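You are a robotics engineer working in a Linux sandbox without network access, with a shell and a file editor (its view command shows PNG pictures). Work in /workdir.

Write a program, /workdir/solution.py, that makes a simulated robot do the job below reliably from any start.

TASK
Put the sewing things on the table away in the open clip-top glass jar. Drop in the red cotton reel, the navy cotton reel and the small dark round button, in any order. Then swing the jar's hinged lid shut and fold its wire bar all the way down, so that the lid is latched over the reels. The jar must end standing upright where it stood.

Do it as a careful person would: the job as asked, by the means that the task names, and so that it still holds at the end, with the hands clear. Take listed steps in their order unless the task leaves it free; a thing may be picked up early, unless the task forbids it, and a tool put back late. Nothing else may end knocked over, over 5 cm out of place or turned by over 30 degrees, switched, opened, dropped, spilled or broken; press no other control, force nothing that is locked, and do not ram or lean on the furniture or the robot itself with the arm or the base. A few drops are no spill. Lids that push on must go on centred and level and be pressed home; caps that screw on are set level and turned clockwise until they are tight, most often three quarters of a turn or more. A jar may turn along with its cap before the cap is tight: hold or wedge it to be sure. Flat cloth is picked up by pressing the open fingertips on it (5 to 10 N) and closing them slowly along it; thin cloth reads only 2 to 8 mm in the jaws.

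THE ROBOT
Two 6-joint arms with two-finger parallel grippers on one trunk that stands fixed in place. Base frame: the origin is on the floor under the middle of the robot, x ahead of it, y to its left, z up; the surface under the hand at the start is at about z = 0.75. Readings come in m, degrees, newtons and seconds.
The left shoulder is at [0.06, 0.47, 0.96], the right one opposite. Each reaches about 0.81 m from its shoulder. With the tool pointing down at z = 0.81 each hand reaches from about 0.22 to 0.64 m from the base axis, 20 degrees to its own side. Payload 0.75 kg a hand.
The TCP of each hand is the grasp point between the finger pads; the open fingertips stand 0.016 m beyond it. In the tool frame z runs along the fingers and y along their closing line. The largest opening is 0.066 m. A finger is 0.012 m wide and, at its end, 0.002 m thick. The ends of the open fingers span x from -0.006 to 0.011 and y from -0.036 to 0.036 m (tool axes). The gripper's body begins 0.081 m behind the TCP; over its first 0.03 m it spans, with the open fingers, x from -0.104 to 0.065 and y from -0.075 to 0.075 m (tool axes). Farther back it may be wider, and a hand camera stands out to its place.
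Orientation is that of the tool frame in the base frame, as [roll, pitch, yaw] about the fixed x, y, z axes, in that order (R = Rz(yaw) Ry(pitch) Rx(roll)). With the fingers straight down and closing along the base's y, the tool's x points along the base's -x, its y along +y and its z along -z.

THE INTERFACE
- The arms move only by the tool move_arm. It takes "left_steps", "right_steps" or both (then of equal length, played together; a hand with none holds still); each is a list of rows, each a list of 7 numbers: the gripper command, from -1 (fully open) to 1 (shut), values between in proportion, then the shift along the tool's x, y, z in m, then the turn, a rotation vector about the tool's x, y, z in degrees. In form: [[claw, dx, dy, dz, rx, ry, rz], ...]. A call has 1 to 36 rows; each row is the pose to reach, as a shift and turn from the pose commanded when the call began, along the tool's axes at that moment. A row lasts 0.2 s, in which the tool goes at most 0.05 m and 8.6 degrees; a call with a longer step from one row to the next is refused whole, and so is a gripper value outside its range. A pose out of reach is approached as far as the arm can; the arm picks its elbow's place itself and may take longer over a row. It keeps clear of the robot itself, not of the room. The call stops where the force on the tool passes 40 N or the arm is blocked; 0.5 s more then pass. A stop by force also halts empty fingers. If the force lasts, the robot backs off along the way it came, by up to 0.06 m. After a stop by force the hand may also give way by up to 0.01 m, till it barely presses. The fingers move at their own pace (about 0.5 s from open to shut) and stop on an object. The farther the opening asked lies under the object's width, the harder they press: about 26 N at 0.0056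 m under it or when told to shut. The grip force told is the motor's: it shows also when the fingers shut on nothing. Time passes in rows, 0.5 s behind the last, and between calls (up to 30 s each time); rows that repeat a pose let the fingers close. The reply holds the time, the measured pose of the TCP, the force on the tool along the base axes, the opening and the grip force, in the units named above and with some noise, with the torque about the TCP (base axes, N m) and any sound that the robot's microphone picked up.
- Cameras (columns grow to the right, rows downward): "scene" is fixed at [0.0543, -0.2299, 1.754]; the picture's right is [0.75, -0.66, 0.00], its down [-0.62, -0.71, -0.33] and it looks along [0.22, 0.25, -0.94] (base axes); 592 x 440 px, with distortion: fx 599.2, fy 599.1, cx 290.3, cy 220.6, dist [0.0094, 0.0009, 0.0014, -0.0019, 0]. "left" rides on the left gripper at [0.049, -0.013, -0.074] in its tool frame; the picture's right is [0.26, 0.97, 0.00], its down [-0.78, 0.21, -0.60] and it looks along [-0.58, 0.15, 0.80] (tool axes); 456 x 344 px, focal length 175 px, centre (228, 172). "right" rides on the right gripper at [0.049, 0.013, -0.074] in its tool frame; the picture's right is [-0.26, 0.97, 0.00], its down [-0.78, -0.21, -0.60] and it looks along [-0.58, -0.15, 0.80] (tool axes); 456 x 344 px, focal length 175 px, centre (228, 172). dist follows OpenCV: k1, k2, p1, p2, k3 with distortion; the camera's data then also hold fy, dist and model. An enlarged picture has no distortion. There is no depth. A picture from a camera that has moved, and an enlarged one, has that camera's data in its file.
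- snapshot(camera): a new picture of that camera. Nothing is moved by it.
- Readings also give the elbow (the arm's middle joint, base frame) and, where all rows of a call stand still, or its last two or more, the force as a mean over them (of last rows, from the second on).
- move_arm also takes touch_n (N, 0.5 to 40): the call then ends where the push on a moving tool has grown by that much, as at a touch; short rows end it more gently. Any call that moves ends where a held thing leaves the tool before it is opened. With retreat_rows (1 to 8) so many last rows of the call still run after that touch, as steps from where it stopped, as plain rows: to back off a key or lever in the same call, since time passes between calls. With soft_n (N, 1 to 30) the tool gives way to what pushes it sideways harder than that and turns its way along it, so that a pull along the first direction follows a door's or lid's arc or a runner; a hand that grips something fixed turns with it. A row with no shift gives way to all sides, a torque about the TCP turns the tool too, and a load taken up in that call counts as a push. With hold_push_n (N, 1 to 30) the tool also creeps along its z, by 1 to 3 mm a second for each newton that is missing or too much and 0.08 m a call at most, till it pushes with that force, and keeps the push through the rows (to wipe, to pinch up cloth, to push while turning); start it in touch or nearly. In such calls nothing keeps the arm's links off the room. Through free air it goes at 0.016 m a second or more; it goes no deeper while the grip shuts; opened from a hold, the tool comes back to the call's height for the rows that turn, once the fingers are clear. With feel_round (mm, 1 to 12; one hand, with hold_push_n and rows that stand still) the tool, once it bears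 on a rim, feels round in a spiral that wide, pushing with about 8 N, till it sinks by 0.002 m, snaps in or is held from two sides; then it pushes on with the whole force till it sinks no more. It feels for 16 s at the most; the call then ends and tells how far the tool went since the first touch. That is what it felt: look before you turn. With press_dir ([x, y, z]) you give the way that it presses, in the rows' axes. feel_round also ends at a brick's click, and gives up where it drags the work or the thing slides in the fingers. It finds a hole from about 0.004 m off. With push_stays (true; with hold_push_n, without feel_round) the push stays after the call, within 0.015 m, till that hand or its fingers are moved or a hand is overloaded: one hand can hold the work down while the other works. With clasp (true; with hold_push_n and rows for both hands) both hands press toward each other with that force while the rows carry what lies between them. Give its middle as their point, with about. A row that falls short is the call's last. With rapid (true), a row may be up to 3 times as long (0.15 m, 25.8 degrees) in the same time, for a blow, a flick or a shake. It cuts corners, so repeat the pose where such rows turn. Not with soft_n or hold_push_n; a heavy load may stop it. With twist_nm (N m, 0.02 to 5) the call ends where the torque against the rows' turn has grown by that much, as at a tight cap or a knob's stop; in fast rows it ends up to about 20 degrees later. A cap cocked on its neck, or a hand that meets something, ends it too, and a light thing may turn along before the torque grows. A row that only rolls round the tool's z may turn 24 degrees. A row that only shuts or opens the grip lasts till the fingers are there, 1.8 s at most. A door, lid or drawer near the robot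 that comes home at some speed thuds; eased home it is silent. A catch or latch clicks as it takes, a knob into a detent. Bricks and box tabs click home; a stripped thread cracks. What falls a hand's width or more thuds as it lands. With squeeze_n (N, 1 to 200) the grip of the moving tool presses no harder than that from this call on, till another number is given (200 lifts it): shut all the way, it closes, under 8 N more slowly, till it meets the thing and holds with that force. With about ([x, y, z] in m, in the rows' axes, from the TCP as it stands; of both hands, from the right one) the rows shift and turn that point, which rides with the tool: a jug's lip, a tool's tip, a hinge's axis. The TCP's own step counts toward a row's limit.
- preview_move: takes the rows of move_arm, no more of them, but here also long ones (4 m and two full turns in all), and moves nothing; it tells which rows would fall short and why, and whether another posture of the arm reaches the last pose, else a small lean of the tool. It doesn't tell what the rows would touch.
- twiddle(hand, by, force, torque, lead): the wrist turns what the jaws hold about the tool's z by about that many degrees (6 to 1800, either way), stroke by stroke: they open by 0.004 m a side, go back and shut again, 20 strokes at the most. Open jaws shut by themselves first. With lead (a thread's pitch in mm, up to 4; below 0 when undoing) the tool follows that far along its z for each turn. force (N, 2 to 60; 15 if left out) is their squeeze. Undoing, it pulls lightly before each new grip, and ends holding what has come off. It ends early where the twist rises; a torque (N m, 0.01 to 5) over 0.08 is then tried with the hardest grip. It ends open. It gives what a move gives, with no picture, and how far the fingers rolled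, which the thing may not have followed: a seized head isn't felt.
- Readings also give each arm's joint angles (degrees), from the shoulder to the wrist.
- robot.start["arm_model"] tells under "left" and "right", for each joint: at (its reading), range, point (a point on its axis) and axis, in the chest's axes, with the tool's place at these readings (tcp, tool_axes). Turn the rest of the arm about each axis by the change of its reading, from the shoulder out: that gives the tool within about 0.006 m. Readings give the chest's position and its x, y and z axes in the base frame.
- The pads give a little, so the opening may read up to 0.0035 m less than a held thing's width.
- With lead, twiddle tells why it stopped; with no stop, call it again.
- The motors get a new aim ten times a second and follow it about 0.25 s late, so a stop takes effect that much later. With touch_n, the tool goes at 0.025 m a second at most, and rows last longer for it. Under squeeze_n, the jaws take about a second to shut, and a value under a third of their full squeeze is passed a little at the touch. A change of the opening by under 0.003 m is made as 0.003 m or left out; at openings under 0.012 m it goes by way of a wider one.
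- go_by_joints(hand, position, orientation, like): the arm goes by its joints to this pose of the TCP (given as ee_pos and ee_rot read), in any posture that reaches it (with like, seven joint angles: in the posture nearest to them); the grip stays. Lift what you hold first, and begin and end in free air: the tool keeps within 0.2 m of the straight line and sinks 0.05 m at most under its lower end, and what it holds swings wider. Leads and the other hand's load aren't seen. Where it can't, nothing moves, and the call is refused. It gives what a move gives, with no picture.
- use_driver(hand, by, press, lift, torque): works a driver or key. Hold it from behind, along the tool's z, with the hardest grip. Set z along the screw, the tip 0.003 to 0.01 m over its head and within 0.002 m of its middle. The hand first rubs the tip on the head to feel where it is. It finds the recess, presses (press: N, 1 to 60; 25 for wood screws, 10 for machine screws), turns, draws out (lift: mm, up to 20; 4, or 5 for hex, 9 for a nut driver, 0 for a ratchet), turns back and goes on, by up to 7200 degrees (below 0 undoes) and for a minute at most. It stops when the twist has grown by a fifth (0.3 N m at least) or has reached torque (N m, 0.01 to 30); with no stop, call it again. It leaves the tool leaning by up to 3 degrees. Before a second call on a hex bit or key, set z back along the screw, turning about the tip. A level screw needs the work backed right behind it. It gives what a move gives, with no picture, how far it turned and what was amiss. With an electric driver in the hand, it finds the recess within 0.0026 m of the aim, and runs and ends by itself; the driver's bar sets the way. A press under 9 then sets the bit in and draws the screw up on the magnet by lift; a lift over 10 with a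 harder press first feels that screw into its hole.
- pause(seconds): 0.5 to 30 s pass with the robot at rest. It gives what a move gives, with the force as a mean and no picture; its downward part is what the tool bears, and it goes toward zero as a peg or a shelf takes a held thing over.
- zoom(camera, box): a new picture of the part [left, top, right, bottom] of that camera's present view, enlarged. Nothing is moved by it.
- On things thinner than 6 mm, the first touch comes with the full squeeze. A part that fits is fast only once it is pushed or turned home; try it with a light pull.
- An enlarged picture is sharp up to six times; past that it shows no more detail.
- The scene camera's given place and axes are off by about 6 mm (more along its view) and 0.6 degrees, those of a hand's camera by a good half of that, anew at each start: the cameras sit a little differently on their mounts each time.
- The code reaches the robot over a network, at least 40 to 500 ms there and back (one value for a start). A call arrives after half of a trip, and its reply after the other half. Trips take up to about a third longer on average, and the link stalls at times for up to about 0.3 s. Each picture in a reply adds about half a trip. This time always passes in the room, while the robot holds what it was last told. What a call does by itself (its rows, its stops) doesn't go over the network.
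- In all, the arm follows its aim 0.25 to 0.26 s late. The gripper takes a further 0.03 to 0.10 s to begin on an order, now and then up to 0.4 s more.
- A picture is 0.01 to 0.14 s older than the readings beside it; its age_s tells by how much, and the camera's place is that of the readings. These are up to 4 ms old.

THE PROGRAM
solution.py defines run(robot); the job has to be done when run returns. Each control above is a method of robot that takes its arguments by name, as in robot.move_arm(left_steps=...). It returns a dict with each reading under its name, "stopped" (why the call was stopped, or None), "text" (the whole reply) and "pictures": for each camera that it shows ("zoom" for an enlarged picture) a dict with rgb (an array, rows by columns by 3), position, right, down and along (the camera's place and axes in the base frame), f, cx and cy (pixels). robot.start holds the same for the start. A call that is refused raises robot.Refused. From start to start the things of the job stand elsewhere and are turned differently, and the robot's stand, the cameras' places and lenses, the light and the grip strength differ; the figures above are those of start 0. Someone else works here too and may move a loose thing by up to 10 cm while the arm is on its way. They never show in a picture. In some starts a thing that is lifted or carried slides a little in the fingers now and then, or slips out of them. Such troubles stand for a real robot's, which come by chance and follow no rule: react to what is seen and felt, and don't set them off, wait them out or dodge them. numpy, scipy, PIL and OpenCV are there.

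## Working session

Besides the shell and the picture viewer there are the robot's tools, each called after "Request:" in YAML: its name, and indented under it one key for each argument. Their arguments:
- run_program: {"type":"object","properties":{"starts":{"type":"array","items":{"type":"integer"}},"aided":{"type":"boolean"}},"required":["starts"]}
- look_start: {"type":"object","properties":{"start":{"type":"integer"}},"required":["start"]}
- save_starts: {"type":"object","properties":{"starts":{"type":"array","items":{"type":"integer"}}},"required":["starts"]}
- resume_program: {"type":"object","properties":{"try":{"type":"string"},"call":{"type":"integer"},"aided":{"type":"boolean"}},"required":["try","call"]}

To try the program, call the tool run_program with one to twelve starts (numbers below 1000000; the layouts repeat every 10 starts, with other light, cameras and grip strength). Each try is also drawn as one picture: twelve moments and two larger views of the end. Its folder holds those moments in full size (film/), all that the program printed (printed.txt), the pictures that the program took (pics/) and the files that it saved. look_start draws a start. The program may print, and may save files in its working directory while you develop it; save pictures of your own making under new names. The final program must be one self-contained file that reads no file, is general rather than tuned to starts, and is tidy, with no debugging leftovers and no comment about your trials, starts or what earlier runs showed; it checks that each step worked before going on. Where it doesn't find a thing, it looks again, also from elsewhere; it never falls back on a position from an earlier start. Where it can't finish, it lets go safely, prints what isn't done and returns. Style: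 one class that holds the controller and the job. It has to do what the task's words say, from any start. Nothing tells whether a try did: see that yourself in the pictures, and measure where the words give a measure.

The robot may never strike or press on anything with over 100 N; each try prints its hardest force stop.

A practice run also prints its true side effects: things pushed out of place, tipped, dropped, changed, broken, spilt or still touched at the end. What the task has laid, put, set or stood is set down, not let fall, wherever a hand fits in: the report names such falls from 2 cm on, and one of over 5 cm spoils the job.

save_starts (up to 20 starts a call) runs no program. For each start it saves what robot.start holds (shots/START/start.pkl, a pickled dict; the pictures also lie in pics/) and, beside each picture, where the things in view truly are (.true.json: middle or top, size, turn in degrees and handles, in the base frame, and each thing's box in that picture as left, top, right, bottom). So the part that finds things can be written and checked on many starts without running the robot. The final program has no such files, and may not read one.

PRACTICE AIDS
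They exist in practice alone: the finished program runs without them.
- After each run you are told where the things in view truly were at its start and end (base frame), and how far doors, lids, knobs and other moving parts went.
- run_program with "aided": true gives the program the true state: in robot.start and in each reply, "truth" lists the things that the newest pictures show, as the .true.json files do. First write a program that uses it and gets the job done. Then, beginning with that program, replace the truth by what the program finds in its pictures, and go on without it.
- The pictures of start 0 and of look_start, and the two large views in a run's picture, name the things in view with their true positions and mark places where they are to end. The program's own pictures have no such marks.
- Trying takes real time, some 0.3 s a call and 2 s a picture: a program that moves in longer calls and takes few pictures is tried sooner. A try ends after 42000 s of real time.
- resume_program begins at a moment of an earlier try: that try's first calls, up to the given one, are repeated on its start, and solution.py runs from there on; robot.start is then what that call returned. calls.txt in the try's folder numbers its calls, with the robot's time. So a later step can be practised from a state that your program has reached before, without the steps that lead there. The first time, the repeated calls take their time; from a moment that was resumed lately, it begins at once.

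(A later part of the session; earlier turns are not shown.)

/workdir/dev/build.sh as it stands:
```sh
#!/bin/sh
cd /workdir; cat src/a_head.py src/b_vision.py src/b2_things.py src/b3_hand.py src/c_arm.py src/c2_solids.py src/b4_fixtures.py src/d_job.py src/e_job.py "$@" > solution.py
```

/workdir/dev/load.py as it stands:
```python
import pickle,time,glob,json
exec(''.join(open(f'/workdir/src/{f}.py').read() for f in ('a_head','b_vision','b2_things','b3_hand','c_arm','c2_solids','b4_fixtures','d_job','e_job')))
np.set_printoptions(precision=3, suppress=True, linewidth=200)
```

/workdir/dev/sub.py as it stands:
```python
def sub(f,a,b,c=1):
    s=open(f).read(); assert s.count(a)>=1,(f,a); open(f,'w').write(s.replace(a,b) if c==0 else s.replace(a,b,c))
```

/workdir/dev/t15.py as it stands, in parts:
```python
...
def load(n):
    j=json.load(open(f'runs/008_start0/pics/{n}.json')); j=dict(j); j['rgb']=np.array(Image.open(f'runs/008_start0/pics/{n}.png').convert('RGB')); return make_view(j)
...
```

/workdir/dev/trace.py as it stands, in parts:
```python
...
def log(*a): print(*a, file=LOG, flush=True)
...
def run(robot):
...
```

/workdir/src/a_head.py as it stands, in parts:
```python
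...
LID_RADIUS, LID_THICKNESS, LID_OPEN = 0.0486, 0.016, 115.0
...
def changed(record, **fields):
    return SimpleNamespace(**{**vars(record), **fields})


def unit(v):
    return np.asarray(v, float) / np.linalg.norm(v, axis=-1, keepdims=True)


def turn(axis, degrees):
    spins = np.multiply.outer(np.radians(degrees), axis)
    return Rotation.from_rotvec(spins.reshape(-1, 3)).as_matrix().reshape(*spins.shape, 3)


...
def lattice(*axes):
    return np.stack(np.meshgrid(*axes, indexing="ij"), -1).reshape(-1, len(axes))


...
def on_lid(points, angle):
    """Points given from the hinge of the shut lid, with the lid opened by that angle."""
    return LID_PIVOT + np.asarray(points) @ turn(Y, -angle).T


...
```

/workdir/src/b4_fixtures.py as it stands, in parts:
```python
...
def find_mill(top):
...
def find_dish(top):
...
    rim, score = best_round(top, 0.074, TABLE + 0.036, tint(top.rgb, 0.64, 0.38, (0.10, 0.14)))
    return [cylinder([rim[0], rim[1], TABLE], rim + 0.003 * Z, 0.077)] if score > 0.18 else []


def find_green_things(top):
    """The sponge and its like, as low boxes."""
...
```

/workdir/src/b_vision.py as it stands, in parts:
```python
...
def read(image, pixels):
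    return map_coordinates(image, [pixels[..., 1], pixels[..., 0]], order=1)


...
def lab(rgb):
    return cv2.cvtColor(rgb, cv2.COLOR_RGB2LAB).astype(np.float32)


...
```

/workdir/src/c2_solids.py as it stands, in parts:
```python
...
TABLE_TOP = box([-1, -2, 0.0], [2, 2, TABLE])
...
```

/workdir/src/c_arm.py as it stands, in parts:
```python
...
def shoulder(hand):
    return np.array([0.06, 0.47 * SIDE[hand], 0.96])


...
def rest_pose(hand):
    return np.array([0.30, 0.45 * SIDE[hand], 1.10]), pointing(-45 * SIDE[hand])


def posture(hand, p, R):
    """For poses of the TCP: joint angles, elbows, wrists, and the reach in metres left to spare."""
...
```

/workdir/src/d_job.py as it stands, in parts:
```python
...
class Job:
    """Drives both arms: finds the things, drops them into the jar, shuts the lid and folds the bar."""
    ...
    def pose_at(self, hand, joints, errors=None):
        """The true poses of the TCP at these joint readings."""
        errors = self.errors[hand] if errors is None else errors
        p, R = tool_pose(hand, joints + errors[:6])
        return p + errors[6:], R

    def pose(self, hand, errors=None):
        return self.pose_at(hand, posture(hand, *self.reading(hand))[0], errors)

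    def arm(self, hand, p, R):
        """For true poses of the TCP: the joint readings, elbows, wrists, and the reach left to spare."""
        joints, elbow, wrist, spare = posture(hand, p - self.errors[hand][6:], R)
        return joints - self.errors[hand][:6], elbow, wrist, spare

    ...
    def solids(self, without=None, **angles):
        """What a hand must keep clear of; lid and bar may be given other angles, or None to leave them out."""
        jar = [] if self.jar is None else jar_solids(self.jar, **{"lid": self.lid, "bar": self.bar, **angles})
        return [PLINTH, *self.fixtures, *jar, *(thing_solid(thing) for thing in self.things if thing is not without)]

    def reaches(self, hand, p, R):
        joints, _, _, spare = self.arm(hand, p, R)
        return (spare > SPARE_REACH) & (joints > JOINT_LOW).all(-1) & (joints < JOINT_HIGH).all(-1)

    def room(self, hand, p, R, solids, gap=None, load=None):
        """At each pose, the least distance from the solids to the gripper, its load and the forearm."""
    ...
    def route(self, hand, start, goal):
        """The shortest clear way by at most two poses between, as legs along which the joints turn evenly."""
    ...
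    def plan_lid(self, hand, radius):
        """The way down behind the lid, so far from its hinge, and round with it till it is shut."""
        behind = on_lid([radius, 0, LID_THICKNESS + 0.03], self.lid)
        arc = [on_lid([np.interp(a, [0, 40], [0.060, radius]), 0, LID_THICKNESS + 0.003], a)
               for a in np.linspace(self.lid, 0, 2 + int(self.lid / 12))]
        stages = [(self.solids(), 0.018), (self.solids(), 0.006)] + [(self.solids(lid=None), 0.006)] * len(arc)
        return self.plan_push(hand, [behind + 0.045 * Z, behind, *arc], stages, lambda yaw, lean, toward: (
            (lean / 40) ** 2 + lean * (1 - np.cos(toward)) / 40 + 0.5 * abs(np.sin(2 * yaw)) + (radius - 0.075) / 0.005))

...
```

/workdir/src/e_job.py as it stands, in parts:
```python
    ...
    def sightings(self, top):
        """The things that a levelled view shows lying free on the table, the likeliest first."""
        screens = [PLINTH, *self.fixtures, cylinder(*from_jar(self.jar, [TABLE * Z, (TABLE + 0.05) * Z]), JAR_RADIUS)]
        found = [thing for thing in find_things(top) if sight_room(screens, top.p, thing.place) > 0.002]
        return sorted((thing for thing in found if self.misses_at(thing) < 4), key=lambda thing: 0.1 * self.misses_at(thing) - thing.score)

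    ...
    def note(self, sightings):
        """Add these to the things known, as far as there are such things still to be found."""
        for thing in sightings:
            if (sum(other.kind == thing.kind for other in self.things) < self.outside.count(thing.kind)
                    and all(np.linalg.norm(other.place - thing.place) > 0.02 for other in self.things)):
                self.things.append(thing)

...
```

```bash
        cv2.fillConvexPoly(seen, cv2.convexHull(np.round(project(shot, finger)).astype(np.int32)), 0)
    return changed(shot, seen=seen > 0)


def without_robot(view):
    """Leave out what is dark and grey, as the robot is."""''')
sub('src/b3_hand.py','return changed(view, seen=robot == 0)','return changed(view, seen=view.seen & (robot == 0))')
sub('src/b3_hand.py','''    view = without_fingers(view)
    height''','''    bare = without_robot(view)
    height''')
sub('src/b3_hand.py','''        return changed(view, p=view.p + x[:3]''','''        return changed(bare, p=view.p + x[:3]''')
sub('src/b3_hand.py','''        return None
    return moved(x)''','''        return None
    return changed(moved(x), seen=view.seen)''')
# fixtures
sub('src/b4_fixtures.py','''"""The coffee mill, by the brass bowl on its square box: its solids, and the score."""''','''"""The coffee mill's solids, by the brass bowl on its square box."""''')
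sub('src/b4_fixtures.py','''    x, y, _ = bowl
''','''    if score < 0.18:
        return []
    x, y, _ = bowl
''')
sub('src/b4_fixtures.py','0.018)], score','0.018)]')
sub('src/b4_fixtures.py','"""The wooden dish of walnuts: its solids, and the score."""','"""The wooden dish of walnuts, as a solid."""')
sub('src/b4_fixtures.py','0.077)], score','0.077)] if score > 0.18 else []')
# jar
sub('src/b_vision.py','''by its round top first: its place, and the score."""''','''by its round top first: its likeliest place, or None."""''')
sub('src/b_vision.py','''default=(None, 0.0))''','''default=[None])[0]''')
s=open('src/b_vision.py').read()
s=s[:s.index('def fit_jar(')]+'''def fit_jar(view, fields, guess, outline, rise):
    """The jar's place near a guess that agrees best with a close view, and the agreement; rise is its likely error in height."""
    near = guess + lattice(*[np.arange(-0.012, 0.0121, 0.002)] * 2, [0.0], np.arange(-9, 10, 3))
    jar = near[jar_support(view, fields[0], near, outline).argmax()] * [1, 1, rise > 0, 1]
    for field, step in zip(fields, (0.0015, 0.0006)):
        jar, support = climb(lambda j: jar_support(view, field, j, outline) - 0.002 * (j[2] / (rise + 1e-9)) ** 2,
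                             jar, [step, step, step * (rise > 0), 1.0])
    return jar, support


def fit_jar_state(view, guess, lid, bar, rise):
    """The jar's place and the angles of its lid and bar, which are expected as given; None if it isn't there."""
    scale = view.f / np.linalg.norm(from_jar(guess, RIM * Z) - view.p)
    fields = [edge_field(view, max(0.7, blur * scale), 8.0) for blur in (0.0015, 0.0006)]
    jar, support = fit_jar(view, fields, guess, jar_outline(lid, bar), rise)
    return (jar, lid, bar) if support > 0.3 else None


def floor_changed(jar, before, after):
    """Do two scene views show something new on the jar's floor?"""
    floor = from_jar(jar, (TABLE + 0.015) * Z)
    a, b = (cv2.GaussianBlur(close_up(view, floor, 0.06).rgb.astype(np.float32) + 10, (0, 0), 1.5) for view in (before, after))
    ratio = np.log(b / a)
    change = abs(ratio - np.median(ratio, (0, 1))).max(2)
    rows, columns = np.indices(change.shape) - 60
    return ((change > 0.2) & (np.hypot(rows, columns) < 45)).sum() > 60


'''
open('src/b_vision.py','w').write(s)
s=open('src/b2_things.py').read()
s=s.replace('def close_up(','''def find_things(top):
    return [thing for kind in KINDS for thing in find_discs(top, kind) if thing.score > 0.3]


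def spot(view, thing):
    """The thing as a close view shows it near its place, or None."""
    found = find_discs(close_up(view, thing.place, 0.045), thing.kind)
    return next((t for t in found if t.score > 0.2 and np.linalg.norm(t.place - thing.place) < 0.015), None)


def close_up(''')
open('src/b2_things.py','w').write(s)
E
cat > dev/trace.py <<'E'


import time
np.set_printoptions(precision=4, suppress=True, linewidth=220)
LOG = open('log.txt', 'w')
def log(*a): print(*a, file=LOG, flush=True)
def describe(R):
    z=R[:,2]; return f"[lean {np.degrees(np.arccos(np.clip(-z[2],-1,1))):.0f} to {heading(z):.0f} yaw {heading(-R[:,0]):.0f}]"
_fit_jar_state, _mount_error, _spot, _floor_changed, _fit_jar = fit_jar_state, mount_error, spot, floor_changed, fit_jar
JV = []
def fit_jar(view, fields, guess, *a):
    r = _fit_jar(view, fields, guess, *a); log('   fit_jar', r[0], 'd', ((r[0]-guess)*[1e3,1e3,1e3,1]).round(1), f'support {r[1]:.2f}'); return r
def fit_jar_state(view, guess, *a):
    r = _fit_jar_state(view, guess, *a); log('   JAR', r); JV.append((view, guess, a, r, dict(JOB.truth))); return r
def mount_error(*a):
    r = _mount_error(*a); log('   mount', (r[0]*1000).round(1), round(r[1],2)); return r
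def spot(view, thing):
    r = _spot(view, thing); log('   spot', thing.kind, r and (r.place, ((r.place-thing.place)*1000).round(1), round(r.score, 2))); return r
def floor_changed(*a):
    r = _floor_changed(*a); log('   floor_changed', r); return r
class Traced(Job):
    def __init__(s, robot):
        super().__init__(robot); s.truth = {}; s.n = 0; s.notet(robot.start); s.last=''
    def notet(s, rep):
        for t in rep.get('truth') or []: s.truth[t['name']] = t
    def tr(s):
        T = s.truth
        if 'empty preserving jar' not in T: return ''
        j = T['empty preserving jar']
        parts = [f"lid {T['empty preserving jar lid']['now']}", f"bar {T['empty preserving jar clip']['now']}", f"jar {j['centre']} {j['yaw']-90} tilt {j['tilt']}"]
        parts += [f"{n[:3]}{T[n]['centre']}/{T[n]['tilt']}" for n in ('red cotton reel','navy cotton reel','coat button','sponge','hand coffee mill') if n in T]
        new = ' '.join(p for p in parts if p not in s.last).replace(', ',','); s.last = parts; return new
    def call(s, control, **a):
        rep = super().call(control, **a); s.n += 1; s.notet(rep); s.rep = rep
        if control=='move_arm': s.raw.append((a,{k:v for k,v in rep.items() if k not in ('pictures','truth')}))
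        return rep
    def extra(s):
        return ' '.join(f'{k.upper()}:{s.rep[k]}' for k in ('heard','stopped') if s.rep.get(k))
    def move(s, hand, way, *a, **k):
        try: return super().move(hand, way, *a, **k)
        finally:
            p, R = s.pose(hand)
            log(f"#{s.n} t{s.state['time_s']:.0f} mv {hand[0]}{len(way)}", way[-1][0], 'err', ((p-way[-1][0])*1000).round(1), round(angle_between(R, way[-1][1]), 1), 'F', round(np.linalg.norm(s.state[hand+'_ft_force'])), 'gap', s.state[hand+'_finger_gap'], s.tr(), s.extra())
    def grip(s, hand, gap):
        n = s.n; r = super().grip(hand, gap)
        if n != s.n: log(f'#{s.n} grip', hand, round(gap,4), '->', r, s.state[hand+'_gripper_force'], s.tr(), s.extra())
        return r
    def look(s, hand):
        p, R = s.pose(hand); old = s.errors[hand]; v = super().look(hand); q, Q = s.pose(hand)
        log(f'#{s.n} LOOK', hand, 'FAILED' if old is s.errors[hand] else '', 'change', ((q-p)*1000).round(1), round(angle_between(R, Q), 1), 'errors', (s.errors[hand]*([1]*6+[1e3]*3)).round(1), s.tr())
        s.views.append((s.n, hand, v, s.pose(hand), s.jar, s.lid, s.bar, dict(s.truth))); return v
    views = []; raw = []; maps = []
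    def sightings(s, top):
        r = super().sightings(top); log('SEEN', [(t.kind, t.place[:2], round(t.score, 2), *([round(heading(t.axis))] if t.axis[2]<.5 else [])) for t in r], len(s.fixtures), s.outside, s.tr())
        if top is s.cloth: s.maps.append((s.n, changed(top, rgb=cv2.imencode('.jpg', top.rgb, [1, 97])[1], seen=None), dict(s.truth), s.jar))
        return r
    def follow_route(s, hand, goal):
        log('TRAVEL', hand, goal[0], describe(goal[1])); return super().follow_route(hand, goal)
    def line_up(s, plans, part):
        r = super().line_up(plans, part); log('PUSH', part, r.hand, round(r.cost,1), describe(turn(Z,-s.jar[3])@r.R)); return r
def _step(name):
    def f(s, *a, **k):
        log('=====', name, f'#{s.n}', *[x for x in a if isinstance(x, str)], *[f'{x.hand} {x.thing.kind} cost {x.cost:.1f}' for x in a if hasattr(x, 'thing')])
        try: return getattr(Job, name)(s, *a, **k)
        except RuntimeError as e:
            log('!!!!!', name, e); raise
    setattr(Traced, name, f)
for _n in ('survey', 'pick', 'deliver', 'set_down', 'shut_lid', 'fold_bar', 'search', 'review', 'stand_down'):
    if hasattr(Job, _n): _step(_n)
def run(robot):
    import pickle
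    global JOB
    JOB = job = globals().get('Experiment', Traced)(robot)
    try: job.run()
    finally:
        job.last = ''; log('END', job.n, 'calls', job.tr())
        pickle.dump(dict(cloth=job.cloth, views=job.views, raw=job.raw, jv=JV, maps=job.maps), open('views.pkl', 'wb'))
E
dev/build.sh dev/trace.py; python3 -c "import ast;ast.parse(open('solution.py').read())"; python3 -m pyflakes solution.py 2>&1 | head
cat > dev/t22.py <<'E'
exec(open('/workdir/dev/load.py').read()); exec(open('/workdir/dev/rand.py').read())
import sys
def describe(R):
    z=R[:,2]; return f"[lean {np.degrees(np.arccos(np.clip(-z[2],-1,1))):.0f} to {heading(z):.0f} yaw {heading(-R[:,0]):.0f}]"
def best(ps): return min(filter(None,ps),key=lambda p:p.cost,default=None)
rng=np.random.default_rng(int(sys.argv[1])); res=[]
for n in range(int(sys.argv[2])):
    j=random_job(rng); t0=time.time()
    th=make_thing('reel',[0,0,TABLE+.017],1); R=pointing(0.); load=changed(th,place=R.T@(th.place-grasp_place(th,R)))
    d=best(j.plan_drop(h,load) for h in HANDS)
    l=best(j.plan_lid(h,r) for h in HANDS for r in (.075,.088)); j.lid=0.
    b=best(j.plan_bar(h) for h in HANDS)
    res.append([x.cost if x else np.inf for x in (d,l,b)])
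    if max(res[-1][0]-3,*res[-1][1:])>float(sys.argv[3]): print(n,'jar',j.jar,'mill',j.mill[:2],np.array(res[-1]).round(1),*[x and describe(turn(Z,-j.jar[3])@x.R) for x in (l,b)],round(time.time()-t0),flush=True)
print('infeasible',np.isinf(res).mean(0),'median',np.median(res,0))
E
python3 dev/t22.py 0 12 0
```

```text
python3.13: No module named pyflakes
0 jar [   0.41    -0.008    0.    -174.05 ] mill [0.7 0.1] [4.2 8.4 2.2] [lean 48 to 90 yaw -90] [lean 40 to 165 yaw 4] 5
1 jar [ 0.407  0.135  0.    82.619] mill [0.6  0.15] [3.3 5.4 1.4] [lean 48 to -0 yaw 180] [lean 32 to 180 yaw 0] 4
2 jar [ 0.346  0.177  0.    14.926] mill [0.65 0.15] [2.9 4.1 1.5] [lean 16 to 60 yaw -89] [lean 32 to -165 yaw -3] 7
3 jar [ 0.371  0.042  0.    41.539] mill [0.6  0.05] [3.4 4.3 1.4] [lean 24 to 30 yaw -88] [lean 32 to -165 yaw -3] 7
4 jar [  0.368   0.149   0.    -39.988] mill [0.6  0.15] [3.  4.5 2.4] [lean 16 to -15 yaw 89] [lean 56 to 135 yaw 16] 10
5 jar [  0.343   0.082   0.    156.256] mill [0.6  0.05] [3.  6.2 2.3] [lean 40 to -75 yaw 105] [lean 40 to -165 yaw -4] 5
6 jar [ 0.356  0.038  0.    33.948] mill [0.6 0.1] [3.4 4.6 1.6] [lean 24 to 30 yaw -88] [lean 32 to -150 yaw -4] 8
7 jar [  0.329   0.132   0.    -98.223] mill [0.6 0.1] [3.  3.9 1.5] [lean 16 to -45 yaw 89] [lean 32 to 180 yaw 0] 6
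8 jar [  0.333   0.122   0.    103.355] mill [0.65 0.1 ] [3.  4.6 1.8] [lean 40 to -15 yaw -176] [lean 40 to 165 yaw -15] 6
9 jar [  0.343   0.059   0.    106.677] mill [0.65 0.1 ] [3.  4.3 1.6] [lean 32 to 0 yaw 180] [lean 40 to 165 yaw 4] 6
10 jar [   0.328    0.002    0.    -108.535] mill [0.65 0.05] [3.6 3.9 1.8] [lean 24 to -15 yaw 89] [lean 32 to -165 yaw -3] 6
11 jar [  0.286   0.089   0.    153.776] mill [0.6 0.1] [3.  5.4 2.4] [lean 32 to -60 yaw -176] [lean 32 to -150 yaw 176] 8
infeasible [0. 0. 0.] median [3.011 4.561 1.712]
```

```bash
cd /workdir; python3 - <<'E'
exec(open('/workdir/dev/sub.py').read())
sub('src/d_job.py','behind = on_lid([radius, 0, LID_THICKNESS + 0.03], self.lid)','behind = on_lid([radius, 0, LID_THICKNESS + 0.115 - radius], self.lid)')
E
dev/build.sh dev/trace.py; cat > dev/summ.sh <<'E'
#!/bin/sh
# short digest of traced runs
for d in "$@"; do echo "== $d: $(tail -1 $d/log.txt | cut -c1-230)"; grep -E '!!!!!|FAILED|STOPPED|tilt [2-9]|tilt [0-9][0-9]' $d/log.txt | sed -e 's/err .* F/F/' | cut -c1-200 | head -${N:-12}; done
E
chmod +x dev/summ.sh
```

```text
(no output)
```

Request:
run_program:
  starts: [2,6]
  aided: true

```text
start 2: the program crashed; ended at 3 s after 1 calls; force stops 0; side effects: none; picture: runs/011_start2/film.png
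truly, at the start (base frame, m): red cotton reel middle [0.375, 0.072, 0.767], turned 37.0 degrees; empty preserving jar middle [0.41, -0.04, 0.82], turned 126.0 degrees; navy cotton reel middle [0.233, -0.171, 0.767], turned 139.0 degrees; coat button middle [0.41, -0.166, 0.752], turned 159.0 degrees; empty preserving jar lid middle [0.346, -0.087, 0.932], turned to 115.0 degrees (shut 0.0, open 115.0); empty preserving jar clip middle [0.467, 0.002, 0.888], turned to 110.0 degrees (shut 0.0, open 110.0); coffee mill crank middle [0.6, 0.107, 0.944], turned to -0.0 degrees (shut 0.0, open 360.0); sponge middle [0.43, 0.25, 0.766]; hand coffee mill middle [0.6, 0.05, 0.833], turned 0.0 degrees; coffee mill drawer middle [0.6, 0.025, 0.792], turned 0.0 degrees
truly, at the end (base frame, m): red cotton reel middle [0.375, 0.072, 0.767], turned 37.0 degrees; empty preserving jar middle [0.41, -0.04, 0.82], turned 126.0 degrees; navy cotton reel middle [0.233, -0.171, 0.767], turned 139.0 degrees; coat button middle [0.41, -0.166, 0.752], turned 159.0 degrees; empty preserving jar lid middle [0.346, -0.087, 0.932], turned to 115.0 degrees (shut 0.0, open 115.0); empty preserving jar clip middle [0.467, 0.002, 0.888], turned to 110.0 degrees (shut 0.0, open 110.0); sponge middle [0.43, 0.25, 0.766]; coffee mill crank middle [0.6, 0.107, 0.944], turned to -0.0 degrees (shut 0.0, open 360.0)
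truly, parts that move: empty preserving jar lid turns from 0 (shut) to 115 (open) degrees: 115 at the start, 115 to 115 on the way, 115 at the end; empty preserving jar clip turns from 0 (shut) to 110 (open) degrees: 110 at the start, 110 to 110 on the way, 110 at the end; coffee mill crank turns from 0 (shut) to 360 (open) degrees: -0 at the start, -0 to -0 on the way, -0 at the end
Traceback (most recent call last):
  File "solution.py", line 1323, in run
    try: job.run()
         ~~~~~~~^^
  File "solution.py", line 1228, in run
    if setbacks > 10 or not self.step():
                            ~~~~~~~~~^^
  File "solution.py", line 1210, in step
    self.survey()
    ~~~~~~~~~~~^^
  File "solution.py", line 1313, in f
    try: return getattr(Job, name)(s, *a, **k)
                ~~~~~~~~~~~~~~~~~~^^^^^^^^^^^^
  File "solution.py", line 1025, in survey
    self.move(hand, [rest_pose(hand)])
    ~~~~~~~~~^^^^^^^^^^^^^^^^^^^^^^^^^
  File "solution.py", line 1292, in move
    log(f"#{s.n} t{s.state['time_s']:.0f} mv {hand[0]}{len(way)}", way[-1][0], 'err', ((p-way[-1][0])*1000).round(1), round(angle_between(R, way[-1][1]), 1), 'F', round(np.linalg.norm(s.state[hand+'_ft_force'])), 'gap', s.state[hand+'_finger_gap'], s.tr(), s.extra())
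                                                                                                                                                                                                                                                         ~~~~^^
  File "solution.py", line 1280, in tr
    parts += [f"{n[:3]}{T[n]['centre']}/{T[n]['tilt']}" for n in ('red cotton reel','navy cotton reel','coat button','sponge','hand coffee mill') if n in T]
                                         ~~~~^^^^^^^^
KeyError: 'tilt'

During handling of the above exception, another exception occurred:

Traceback (most recent call last):
  File "solution.py", line 1325, in run
    job.last = ''; log('END', job.n, 'calls', job.tr())
                                              ~~~~~~^^
  File "solution.py", line 1280, in tr
    parts += [f"{n[:3]}{T[n]['centre']}/{T[n]['tilt']}" for n in ('red cotton reel','navy cotton reel','coat button','sponge','hand coffee mill') if n in T]
                                         ~~~~^^^^^^^^
KeyError: 'tilt'

start 6: the program crashed; ended at 2 s after 1 calls; force stops 0; side effects: none; picture: runs/011_start6/film.png
truly, at the start (base frame, m): red cotton reel middle [0.308, 0.298, 0.767], turned 30.0 degrees; empty preserving jar middle [0.315, 0.174, 0.82], turned 144.0 degrees; navy cotton reel middle [0.314, -0.084, 0.767], turned -171.0 degrees; coat button middle [0.308, 0.051, 0.752], turned 39.0 degrees; empty preserving jar lid middle [0.269, 0.11, 0.932], turned to 115.0 degrees (shut 0.0, open 115.0); empty preserving jar clip middle [0.356, 0.232, 0.888], turned to 110.0 degrees (shut 0.0, open 110.0); coffee mill crank middle [0.6, 0.207, 0.944], turned to -0.0 degrees (shut 0.0, open 360.0); sponge middle [0.43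, 0.35, 0.766]; walnut middle [0.578, 0.362, 0.769], turned -120.0 degrees; walnut middle [0.6, 0.325, 0.769], turned 0.0 degrees; walnut dish middle [0.6, 0.35, 0.768], turned -90.0 degrees; walnut middle [0.622, 0.363, 0.769], turned 120.0 degrees
truly, at the end (base frame, m): red cotton reel middle [0.308, 0.298, 0.767], turned 30.0 degrees; empty preserving jar middle [0.315, 0.174, 0.82], turned 144.0 degrees; navy cotton reel middle [0.314, -0.084, 0.767], turned -171.0 degrees; coat button middle [0.308, 0.051, 0.752], turned 39.0 degrees; empty preserving jar lid middle [0.269, 0.11, 0.932], turned to 115.0 degrees (shut 0.0, open 115.0); empty preserving jar clip middle [0.356, 0.232, 0.888], turned to 110.0 degrees (shut 0.0, open 110.0); sponge middle [0.43, 0.35, 0.766]; coffee mill crank middle [0.6, 0.207, 0.944], turned to -0.0 degrees (shut 0.0, open 360.0); walnut middle [0.578, 0.362, 0.769], turned -120.0 degrees
truly, parts that move: empty preserving jar lid turns from 0 (shut) to 115 (open) degrees: 115 at the start, 115 to 115 on the way, 115 at the end; empty preserving jar clip turns from 0 (shut) to 110 (open) degrees: 110 at the start, 110 to 110 on the way, 110 at the end; coffee mill crank turns from 0 (shut) to 360 (open) degrees: -0 at the start, -0 to -0 on the way, -0 at the end
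Traceback (most recent call last):
  File "solution.py", line 1323, in run
    try: job.run()
         ~~~~~~~^^
  File "solution.py", line 1228, in run
    if setbacks > 10 or not self.step():
                            ~~~~~~~~~^^
  File "solution.py", line 1210, in step
    self.survey()
    ~~~~~~~~~~~^^
  File "solution.py", line 1313, in f
    try: return getattr(Job, name)(s, *a, **k)
                ~~~~~~~~~~~~~~~~~~^^^^^^^^^^^^
  File "solution.py", line 1025, in survey
    self.move(hand, [rest_pose(hand)])
    ~~~~~~~~~^^^^^^^^^^^^^^^^^^^^^^^^^
  File "solution.py", line 1292, in move
    log(f"#{s.n} t{s.state['time_s']:.0f} mv {hand[0]}{len(way)}", way[-1][0], 'err', ((p-way[-1][0])*1000).round(1), round(angle_between(R, way[-1][1]), 1), 'F', round(np.linalg.norm(s.state[hand+'_ft_force'])), 'gap', s.state[hand+'_finger_gap'], s.tr(), s.extra())
                                                                                                                                                                                                                                                         ~~~~^^
  File "solution.py", line 1280, in tr
    parts += [f"{n[:3]}{T[n]['centre']}/{T[n]['tilt']}" for n in ('red cotton reel','navy cotton reel','coat button','sponge','hand coffee mill') if n in T]
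                                         ~~~~^^^^^^^^
KeyError: 'tilt'

During handling of the above exception, another exception occurred:

Traceback (most recent call last):
  File "solution.py", line 1325, in run
    job.last = ''; log('END', job.n, 'calls', job.tr())
                                              ~~~~~~^^
  File "solution.py", line 1280, in tr
    parts += [f"{n[:3]}{T[n]['centre']}/{T[n]['tilt']}" for n in ('red cotton reel','navy cotton reel','coat button','sponge','hand coffee mill') if n in T]
                                         ~~~~^^^^^^^^
KeyError: 'tilt'
```

```bash
cd /workdir; python3 - <<'E'
exec(open('/workdir/dev/sub.py').read())
sub('dev/trace.py',"/{T[n]['tilt']}","/{T[n].get('tilt','')}")
sub('dev/trace.py',"""    try: job.run()
""","""    try: job.run()
    except Exception as e:
        import traceback; log('!!!!! CRASH', traceback.format_exc()); print('CRASH', repr(e), traceback.extract_tb(e.__traceback__)[-1][1:3])
""")
E
dev/build.sh dev/trace.py
```

```text
(no output)
```

Request:
run_program:
  starts: [6]
  aided: true

```text
start 6: the program ran to its end; ended at 203 s after 134 calls; force stops 1, the hardest at 40 N; side effects: none; picture: runs/012_start6/film.png
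truly, at the start (base frame, m): red cotton reel middle [0.308, 0.298, 0.767], turned 30.0 degrees; empty preserving jar middle [0.315, 0.174, 0.82], turned 144.0 degrees; navy cotton reel middle [0.314, -0.084, 0.767], turned -171.0 degrees; coat button middle [0.308, 0.051, 0.752], turned 39.0 degrees; empty preserving jar lid middle [0.269, 0.11, 0.932], turned to 115.0 degrees (shut 0.0, open 115.0); empty preserving jar clip middle [0.356, 0.232, 0.888], turned to 110.0 degrees (shut 0.0, open 110.0); coffee mill crank middle [0.6, 0.207, 0.944], turned to -0.0 degrees (shut 0.0, open 360.0); sponge middle [0.43, 0.35, 0.766]; walnut middle [0.578, 0.362, 0.769], turned -120.0 degrees; walnut middle [0.6, 0.325, 0.769], turned 0.0 degrees; walnut dish middle [0.6, 0.35, 0.768], turned -90.0 degrees; walnut middle [0.622, 0.363, 0.769], turned 120.0 degrees
truly, at the end (base frame, m): red cotton reel middle [0.336, 0.185, 0.769], turned 126.0 degrees; empty preserving jar middle [0.315, 0.174, 0.82], turned 144.0 degrees; navy cotton reel middle [0.295, 0.177, 0.769], turned 109.0 degrees; coat button middle [0.308, 0.051, 0.752], turned 39.0 degrees; empty preserving jar lid middle [0.269, 0.11, 0.932], turned to 115.0 degrees (shut 0.0, open 115.0); empty preserving jar clip middle [0.356, 0.232, 0.888], turned to 110.0 degrees (shut 0.0, open 110.0); coffee mill drawer middle [0.6, 0.125, 0.792], turned 0.0 degrees; hand coffee mill middle [0.6, 0.15, 0.833], turned 0.0 degrees; sponge middle [0.43, 0.35, 0.766]; coffee mill crank middle [0.6, 0.207, 0.944], turned to -0.0 degrees (shut 0.0, open 360.0); walnut middle [0.6, 0.325, 0.769], turned 0.0 degrees; walnut middle [0.578, 0.362, 0.769], turned -120.0 degrees
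truly, parts that move: empty preserving jar lid turns from 0 (shut) to 115 (open) degrees: 115 at the start, 115 to 115 on the way, 115 at the end; empty preserving jar clip turns from 0 (shut) to 110 (open) degrees: 110 at the start, 110 to 110 on the way, 110 at the end; coffee mill crank turns from 0 (shut) to 360 (open) degrees: -0 at the start, -0 to -0 on the way, -0 at the end
Setback: the reel isn't where it was seen.
Setback: the left arm was stopped: stopped in row 1 (left hand): the force on the tool passed its limit at 40 N (the readings are from after the stop); the commanded pose is now the measured one.
Setback: no clear way for the left hand.
Setback: no clear way for the left hand.
Setback: no clear way for the left hand.
Setback: no clear way for the left hand.
Setback: no clear way for the left hand.
Setback: no clear way for the left hand.
Setback: no clear way for the left hand.
Setback: no clear way for the left hand.
Setback: no clear way for the left hand.
Setback: no clear way for the left hand.
Not done: put the button into the jar; shut the lid; fold the wire bar home.
```

```bash
cd /workdir; cut -c1-190 runs/012_start6/log.txt | sed -n '1,50p'; echo ...; grep -n -B22 -A16 STOPPED runs/012_start6/log.txt | cut -c1-190
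```

```text
   mount [ 0.4  1.7 -4. ] 0.68
   mount [-0.7  3.8 -3.9] 0.57
===== survey #0
#1 t2 mv l1 [0.3  0.45 1.1 ] err [-0.7  0.6  3.8] 0.6 F 15 gap 0.066 lid 115.0 bar 110.0 jar [0.315,0.174,0.82] 54.0 tilt 0 red[0.308,0.298,0.767]/0 nav[0.314,-0.084,0.767]/0 coa[0.308,0.051
   mount [ 0.1  1.8 -3. ] 0.66
#3 t4 mv r1 [ 0.3  -0.45  1.1 ] err [0.4 0.3 2.7] 0.6 F 14 gap 0.066  
   mount [-0.9  3.7 -3.2] 0.72
   fit_jar [ 0.3167  0.1694  0.0067 54.3026] d [-1.  -1.2  8.2 -0.1] support 0.48
   JAR (array([ 0.3167,  0.1694,  0.0067, 54.3026]), 115.0, 110.0)
===== review #9
   fit_jar [ 0.3184  0.1699  0.     54.2627] d [-0.  0.  0. -0.] support 0.49
   JAR (array([ 0.3184,  0.1699,  0.    , 54.2627]), 115.0, 110.0)
SEEN [('reel', array([ 0.3182, -0.0872]), 0.82), ('button', array([0.3129, 0.0472]), 0.76), ('reel', array([0.3124, 0.2932]), 0.71)] 7 ['reel', 'reel', 'button'] 
===== pick #14 left reel cost 4.2
TRAVEL left [0.326  0.3168 0.8518] [lean 16 to -120 yaw 60]
#16 t21 mv l27 [0.326  0.3168 0.8518] err [-0.3  1.4  2.4] 0.2 F 8 gap 0.066 han[0.6,0.15,0.833]/0 
   mount [ 0.   1.8 -2.4] 0.64
#17 LOOK left  change [ 4.7 -3.5 -0.6] 3.8 errors [-1.   0.4 -0.7  3.4  1.7 -1.2  8.6 -7.7  0.7] 
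   spot reel (array([0.3128, 0.2931, 0.767 ]), array([ 0.4, -0.1,  0. ]), 0.62)
#18 grip left 0.048 -> 0.048 0.0  
#19 t24 mv l1 [0.3264 0.3167 0.8518] err [2.1 0.2 2.3] 0.5 F 15 gap 0.048  
#20 t25 mv l1 [0.3264 0.3167 0.8518] err [ 0.3  0.9 -0.3] 0.3 F 8 gap 0.048  
#21 t26 mv l1 [0.3246 0.3137 0.8382] err [-1.4 -1.  -0.4] 0.5 F 9 gap 0.048 red[0.31,0.313,0.767]/0 
#22 t27 mv l1 [0.3225 0.31   0.8249] err [-0.4 -1.2 -0.2] 0.2 F 7 gap 0.048 red[0.32,0.39,0.767]/0 
#23 LOOK left  change [0.3 0.7 0.2] 0.1 errors [-1.1  0.4 -0.6  3.5  1.6 -1.3  9.3 -7.   1.4] 
   spot reel None
!!!!! pick the reel isn't where it was seen
===== review #23
TRAVEL left [0.3  0.45 1.1 ] [lean 0 to 0 yaw -45]
#25 t35 mv l27 [0.3  0.45 1.1 ] err [ 0.7 -0.6  0.2] 0.4 F 10 gap 0.048  
   fit_jar [ 0.3183  0.1699  0.     54.3072] d [-0.   0.1  0.   0. ] support 0.48
   JAR (array([ 0.3183,  0.1699,  0.    , 54.3072]), 115.0, 110.0)
SEEN [('reel', array([ 0.3182, -0.0872]), 0.82), ('reel', array([0.325 , 0.3844]), 0.81), ('button', array([0.3129, 0.0472]), 0.76)] 7 ['reel', 'reel', 'button'] 
===== pick #30 left reel cost 3.5
#31 grip left 0.066 -> 0.066 0.1  
TRAVEL left [0.3396 0.3805 0.8547] [lean 8 to 165 yaw -15]
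#32 t45 mv l11 [0.3396 0.3805 0.8547] err [-2.6 -1.9 -2.6] 0.6 F 8 gap 0.066  
   mount [ 0.   1.7 -2.1] 0.63
#33 LOOK left  change [-2.7  0.7 -0.1] 0.3 errors [-0.4  0.4 -0.4  3.4  1.8 -0.6  7.2 -9.2  1.4] 
   spot reel (array([0.3245, 0.3847, 0.767 ]), array([-0.4,  0.3,  0. ]), 0.73)
#34 grip left 0.048 -> 0.048 0.1  
#35 t49 mv l1 [0.3392 0.3808 0.8547] err [ 0.8 -0.2  1.7] 0.4 F 11 gap 0.048  
#36 t50 mv l1 [0.3377 0.3812 0.8417] err [ 2.1  0.4 -0.1] 0.4 F 10 gap 0.048  
#37 t51 mv l1 [0.3354 0.3818 0.827 ] err [-0.9 -1.3 -0.5] 0.5 F 8 gap 0.048  
#38 LOOK left  change [-0.2  0.1  0.1] 0.1 errors [-0.4  0.4 -0.4  3.3  1.7 -0.6  6.9 -9.1  1.6] 
   spot reel (array([0.3243, 0.385 , 0.767 ]), array([-0.2,  0.3,  0. ]), 0.77)
#39 t54 mv l1 [0.3321 0.3821 0.807 ] err [-1.   0.4  1.1] 0.4 F 9 gap 0.048  
#40 t55 mv l1 [0.3298 0.3835 0.7874] err [-0.2  0.3 -0.2] 0.2 F 8 gap 0.048  
#41 LOOK left  change [0.6 0.6 0.2] 0.0 errors [-0.4  0.3 -0.4  3.3  1.8 -0.7  7.5 -8.3  1.5] 
   spot reel (array([0.3244, 0.3846, 0.767 ]), array([ 0. , -0.4,  0. ]), 0.75)
...
125-   floor_changed True
126-===== pick #113 left button cost 8.1
127-#114 grip left 0.066 -> 0.0658 0.0  
128-TRAVEL left [0.2971 0.0199 0.8394] [lean 32 to 60 yaw -120]
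129-#116 t181 mv l19 [ 0.2839 -0.003   1.0118] err [ 0.3 -3.  -0.5] 0.3 F 35 gap 0.0658  
130-#117 t183 mv l4 [0.2971 0.0199 0.8394] err [0.9 2.4 1.7] 0.7 F 10 gap 0.0658  
131-#118 LOOK left  change [-0.4  5.3 -0. ] 0.5 errors [-0.1  0.6 -0.2  3.5  2.  -0.1  4.7 -7.   1.3] 
132-   spot button (array([0.3125, 0.0471, 0.7525]), array([-0.4, -0.2, -0. ]), 0.78)
133-#119 grip left 0.044 -> 0.0438 0.0  
134-#120 t187 mv l1 [0.2967 0.0197 0.8394] err [-0.4 -0.8  0.4] 0.4 F 30 gap 0.0438  
135-#121 t188 mv l1 [0.2985 0.0227 0.8261] err [ 0.8 -0.9  0.9] 0.5 F 9 gap 0.0438  
136-#122 t189 mv l1 [0.3006 0.0264 0.8125] err [ 0.5 -0.2  0.3] 0.2 F 9 gap 0.0438  
137-#123 LOOK left  change [-0.1  0.2  0.4] 0.2 errors [-0.1  0.5 -0.2  3.4  1.8 -0.1  4.7 -6.2  1.7] 
138-   spot button (array([0.3131, 0.0468, 0.7525]), array([ 0.6, -0.2,  0. ]), 0.75)
139-#124 t192 mv l1 [0.3029 0.0295 0.8001] err [ 0.2  0.1 -1.1] 0.2 F 8 gap 0.0438  
140-#125 t193 mv l1 [0.3048 0.0326 0.7871] err [-0.5  0.   0.2] 0.2 F 7 gap 0.0438  
141-#126 t194 mv l1 [0.3067 0.0357 0.774 ] err [-0.3  0.8  1.2] 0.3 F 9 gap 0.0438  
142-#127 LOOK left  change [0.5 0.4 0.1] 0.1 errors [-0.1  0.5 -0.2  3.4  1.8 -0.2  4.8 -5.9  1.8] 
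143-   spot button (array([0.3118, 0.0467, 0.7525]), array([-1.4, -0.1,  0. ]), 0.52)
144-#128 t196 mv l1 [0.307  0.0385 0.7625] err [-0.3  0.4  5.1] 0.7 F 15 gap 0.0429  
145-#129 t197 mv l1 [0.3067 0.0389 0.7656] err [0. 0. 2.] 0.0 F 19 gap 0.0429  
146-#130 t198 mv l1 [0.3067 0.0389 0.7656] err [0.  0.  1.9] 0.0 F 23 gap 0.0429  
147:#131 t199 mv l1 [0.3067 0.0389 0.7655] err [-0.1 -0.1  2.3] 0.3 F 4 gap 0.0438  STOPPED:stopped in row 1 (left hand): the force on the tool passed its limit at 40 N (the readings are fro
148-!!!!! pick the left arm was stopped: stopped in row 1 (left hand): the force on the tool passed its limit at 40 N (the readings are from after the stop); the commanded pose is now the me
149-===== review #131
150-#132 t200 mv l1 [0.3039 0.0339 0.787 ] err [-1.3  2.  -5.9] 0.7 F 10 gap 0.0438  
151-#133 t202 mv l1 [0.3011 0.029  0.8062] err [ 0.9 -0.  -1.3] 0.5 F 10 gap 0.0438  
152-#134 t203 mv l1 [0.2984 0.0241 0.8254] err [-0.3 -0.  -0.2] 0.3 F 10 gap 0.0438  
153-TRAVEL left [0.3  0.45 1.1 ] [lean 0 to 0 yaw -45]
154-!!!!! review no clear way for the left hand
155-===== review #134
156-TRAVEL left [0.3  0.45 1.1 ] [lean 0 to 0 yaw -45]
157-!!!!! review no clear way for the left hand
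158-===== review #134
159-TRAVEL left [0.3  0.45 1.1 ] [lean 0 to 0 yaw -45]
160-!!!!! review no clear way for the left hand
161-===== review #134
162-TRAVEL left [0.3  0.45 1.1 ] [lean 0 to 0 yaw -45]
163-!!!!! review no clear way for the left hand
```

```bash
cd /workdir; cat > dev/rejob.py <<'E'
def rejob(run, n=None):
    """a Job in the state of the last map before call n of a traced run"""
    d=pickle.load(open(f'/workdir/runs/{run}/views.pkl','rb'))
    j=Job(SimpleNamespace(start=pickle.load(open('/workdir/shots/0/start.pkl','rb'))))
    m=[m for m in d['maps'] if n is None or m[0]<=n][-1]
    rgb=cv2.imdecode(m[1].rgb,1); j.cloth=changed(m[1],rgb=rgb,seen=rgb.max(2)>4); j.jar=m[3]
    colourful = np.linalg.norm(lab(j.cloth.rgb)[..., 1:] - 128, axis=2) > 22
    j.pattern = np.minimum(1.5 * cv2.blur(colourful.astype(np.float32), (41, 41)), 1)
    j.fixtures = find_mill(j.cloth) + find_dish(j.cloth) + find_green_things(j.cloth)
    j.note(j.sightings(j.cloth))
    return j,d
E
cat > dev/t24.py <<'E'
exec(open('/workdir/dev/load.py').read()); exec(open('/workdir/dev/rejob.py').read())
j,d=rejob('012_start6'); h='left'
j.errors[h]=np.array([-0.1,0.5,-0.2,3.4,1.8,-0.2,.0048,-.0059,.0018]); j.gap[h]=.044
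j.state=d['raw'][-1][1]; p,R=j.pose(h); S=j.solids()
print(p,j.arm(h,p,R),j.room(h,p,R,S))
away = unit((p - shoulder(h)) * [1, 1, 0])
back, up, inward, lean = lattice([0, 0.05], [0, 0.04, 0.08, 0.13, 0.19, 0.26], [0, 0.07], [0, 15, 30]).T
ps = p - np.outer(back, R[:, 2]) + np.outer(up, Z) - np.outer(inward, away); Rs = turn(np.cross(away, Z), lean) @ R
r=j.room(h,ps,Rs,S); ok=j.reaches(h,ps,Rs); sp=j.arm(h,ps,Rs)[3]
print(np.c_[back,up,inward,lean,r,sp,ok][r>.02])
rows=[]
for run in ('012_start6','010_start9','010_start1','010_start2','010_start0'):
  for a,r in pickle.load(open(f'runs/{run}/views.pkl','rb'))['raw']:
    h='left' if 'left_steps' in a else 'right'
    q,_,_,sp=posture(h,np.array(r[h+'_ee_pos']),Rotation.from_euler('xyz',r[h+'_ee_rot'],degrees=True).as_matrix()); rows.append((sp,np.linalg.norm(r[h+'_ft_force']),q[4]))
rows=np.array(rows)
for lo,hi in zip([0,.02,.025,.03,.04,.05,.07,.1,.15],[.02,.025,.03,.04,.05,.07,.1,.15,.5]):
    k=(rows[:,0]>lo)&(rows[:,0]<=hi)
    if k.any(): print(lo,k.sum(),np.percentile(rows[k,1],[50,90,100]))
E
python3 dev/t24.py
```

```text
[0.298 0.024 0.825] (array([-71.22 ,  53.928,  53.978,  20.209,  92.635,  44.819]), array([0.149, 0.206, 1.086]), array([ 0.241, -0.064,  0.992]), np.float64(0.04129736619405544)) 0.02641508
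[[ 0.     0.     0.     0.     0.026  0.041  1.   ]
 [ 0.     0.08   0.     0.     0.035  0.031  1.   ]
 [ 0.     0.13   0.     0.     0.022  0.019  0.   ]
 [ 0.     0.13   0.    15.     0.024  0.06   1.   ]
 [ 0.     0.13   0.    30.     0.021  0.104  1.   ]
 [ 0.     0.19   0.     0.     0.044 -0.     0.   ]
 [ 0.     0.19   0.    15.     0.041  0.038  1.   ]
 [ 0.     0.19   0.    30.     0.04   0.08   1.   ]
 [ 0.     0.19   0.07   0.     0.02   0.063  1.   ]
 [ 0.     0.26   0.     0.     0.1   -0.029  0.   ]
 [ 0.     0.26   0.    15.     0.097  0.006  0.   ]
 [ 0.     0.26   0.    30.     0.095  0.046  1.   ]
 [ 0.     0.26   0.07   0.     0.088  0.031  1.   ]
 [ 0.     0.26   0.07  15.     0.082  0.064  1.   ]
 [ 0.     0.26   0.07  30.     0.077  0.103  1.   ]
 [ 0.05   0.     0.     0.     0.042  0.019  0.   ]
 [ 0.05   0.     0.    15.     0.03   0.062  1.   ]
 [ 0.05   0.04   0.     0.     0.055  0.013  0.   ]
 [ 0.05   0.04   0.    15.     0.034  0.055  1.   ]
 [ 0.05   0.04   0.07   0.     0.022  0.08   1.   ]
 [ 0.05   0.08   0.     0.     0.05   0.004  0.   ]
 [ 0.05   0.08   0.    15.     0.052  0.044  1.   ]
 [ 0.05   0.08   0.    30.     0.039  0.088  1.   ]
 [ 0.05   0.13   0.     0.     0.051 -0.011  0.   ]
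 [ 0.05   0.13   0.    15.     0.051  0.028  1.   ]
 [ 0.05   0.13   0.    30.     0.053  0.071  1.   ]
 [ 0.05   0.19   0.     0.     0.089 -0.033  0.   ]
 [ 0.05   0.19   0.    15.     0.086  0.003  0.   ]
 [ 0.05   0.19   0.    30.     0.085  0.044  1.   ]
 [ 0.05   0.19   0.07   0.     0.065  0.028  1.   ]
 [ 0.05   0.19   0.07  15.     0.061  0.063  1.   ]
 [ 0.05   0.19   0.07  30.     0.056  0.103  1.   ]
 [ 0.05   0.26   0.     0.     0.147 -0.065  0.   ]
 [ 0.05   0.26   0.    15.     0.144 -0.032  0.   ]
 [ 0.05   0.26   0.    30.     0.141  0.007  0.   ]
 [ 0.05   0.26   0.07   0.     0.132 -0.007  0.   ]
 [ 0.05   0.26   0.07  15.     0.127  0.024  1.   ]
 [ 0.05   0.26   0.07  30.     0.123  0.062  1.   ]]
0.02 2 [22.163 32.044 34.515]
0.025 4 [15.132 25.129 27.608]
0.03 21 [10.202 28.517 31.194]
0.04 73 [ 9.225 26.49  31.013]
0.05 179 [ 9.026 22.85  28.375]
0.07 200 [ 8.787 22.103 26.379]
0.1 114 [11.768 18.218 21.676]
0.15 241 [ 9.127 14.881 20.243]
```

```bash
cd /workdir; cat > dev/t24.py <<'E'
exec(open('/workdir/dev/load.py').read()); exec(open('/workdir/dev/rejob.py').read())
j,d=rejob('012_start6'); h='left'
j.errors[h]=np.array([-0.1,0.5,-0.2,3.4,1.8,-0.2,.0048,-.0059,.0018]); j.gap[h]=.044
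j.state=d['raw'][-1][1]; p,R=j.pose(h); S=j.solids()+[TABLE_TOP]
print(j.route(h,(p,R),rest_pose(h)) is None, j.room(h,*rest_pose(h),S))
away = unit((p - shoulder(h)) * [1, 1, 0]); q0=j.arm(h,p,R)[0]; q2=j.arm(h,*rest_pose(h))[0]
for back,up,inward,lean in [(0.05,.26,.07,30),(.05,.19,0,15),(0,.19,0,15),(.05,.08,0,15)]:
    q1=j.arm(h,p-back*R[:,2]+up*Z-inward*away,turn(np.cross(away, Z), lean) @ R)[0]
    for a,b in ((q0,q1),(q1,q2)): print((j.room(h,*j.pose_at(h,np.linspace(a,b,12)),S)*1000).round())
E
python3 dev/t24.py
```

```text
True 0.26389185
[ 26.  22.  21.  36.  39.  33.  33.  44.  61.  81. 102. 123.]
[123. 121. 134. 158. 186. 212. 215. 224. 236. 249. 263. 264.]
[26. 27. 27. 36. 50. 52. 51. 51. 55. 64. 75. 86.]
[ 86.  90. 110. 143. 178. 209. 216. 227. 239. 253. 265. 264.]
[26. 24. 19. 19. 27. 37. 34. 31. 28. 27. 32. 41.]
[ 41.  46.  80. 118. 154. 171. 184. 202. 222. 241. 260. 264.]
[26. 28. 26. 24. 23. 24. 28. 34. 41. 46. 52. 52.]
[ 52.  12.  32.  75. 120. 140. 158. 181. 207. 232. 255. 264.]
```

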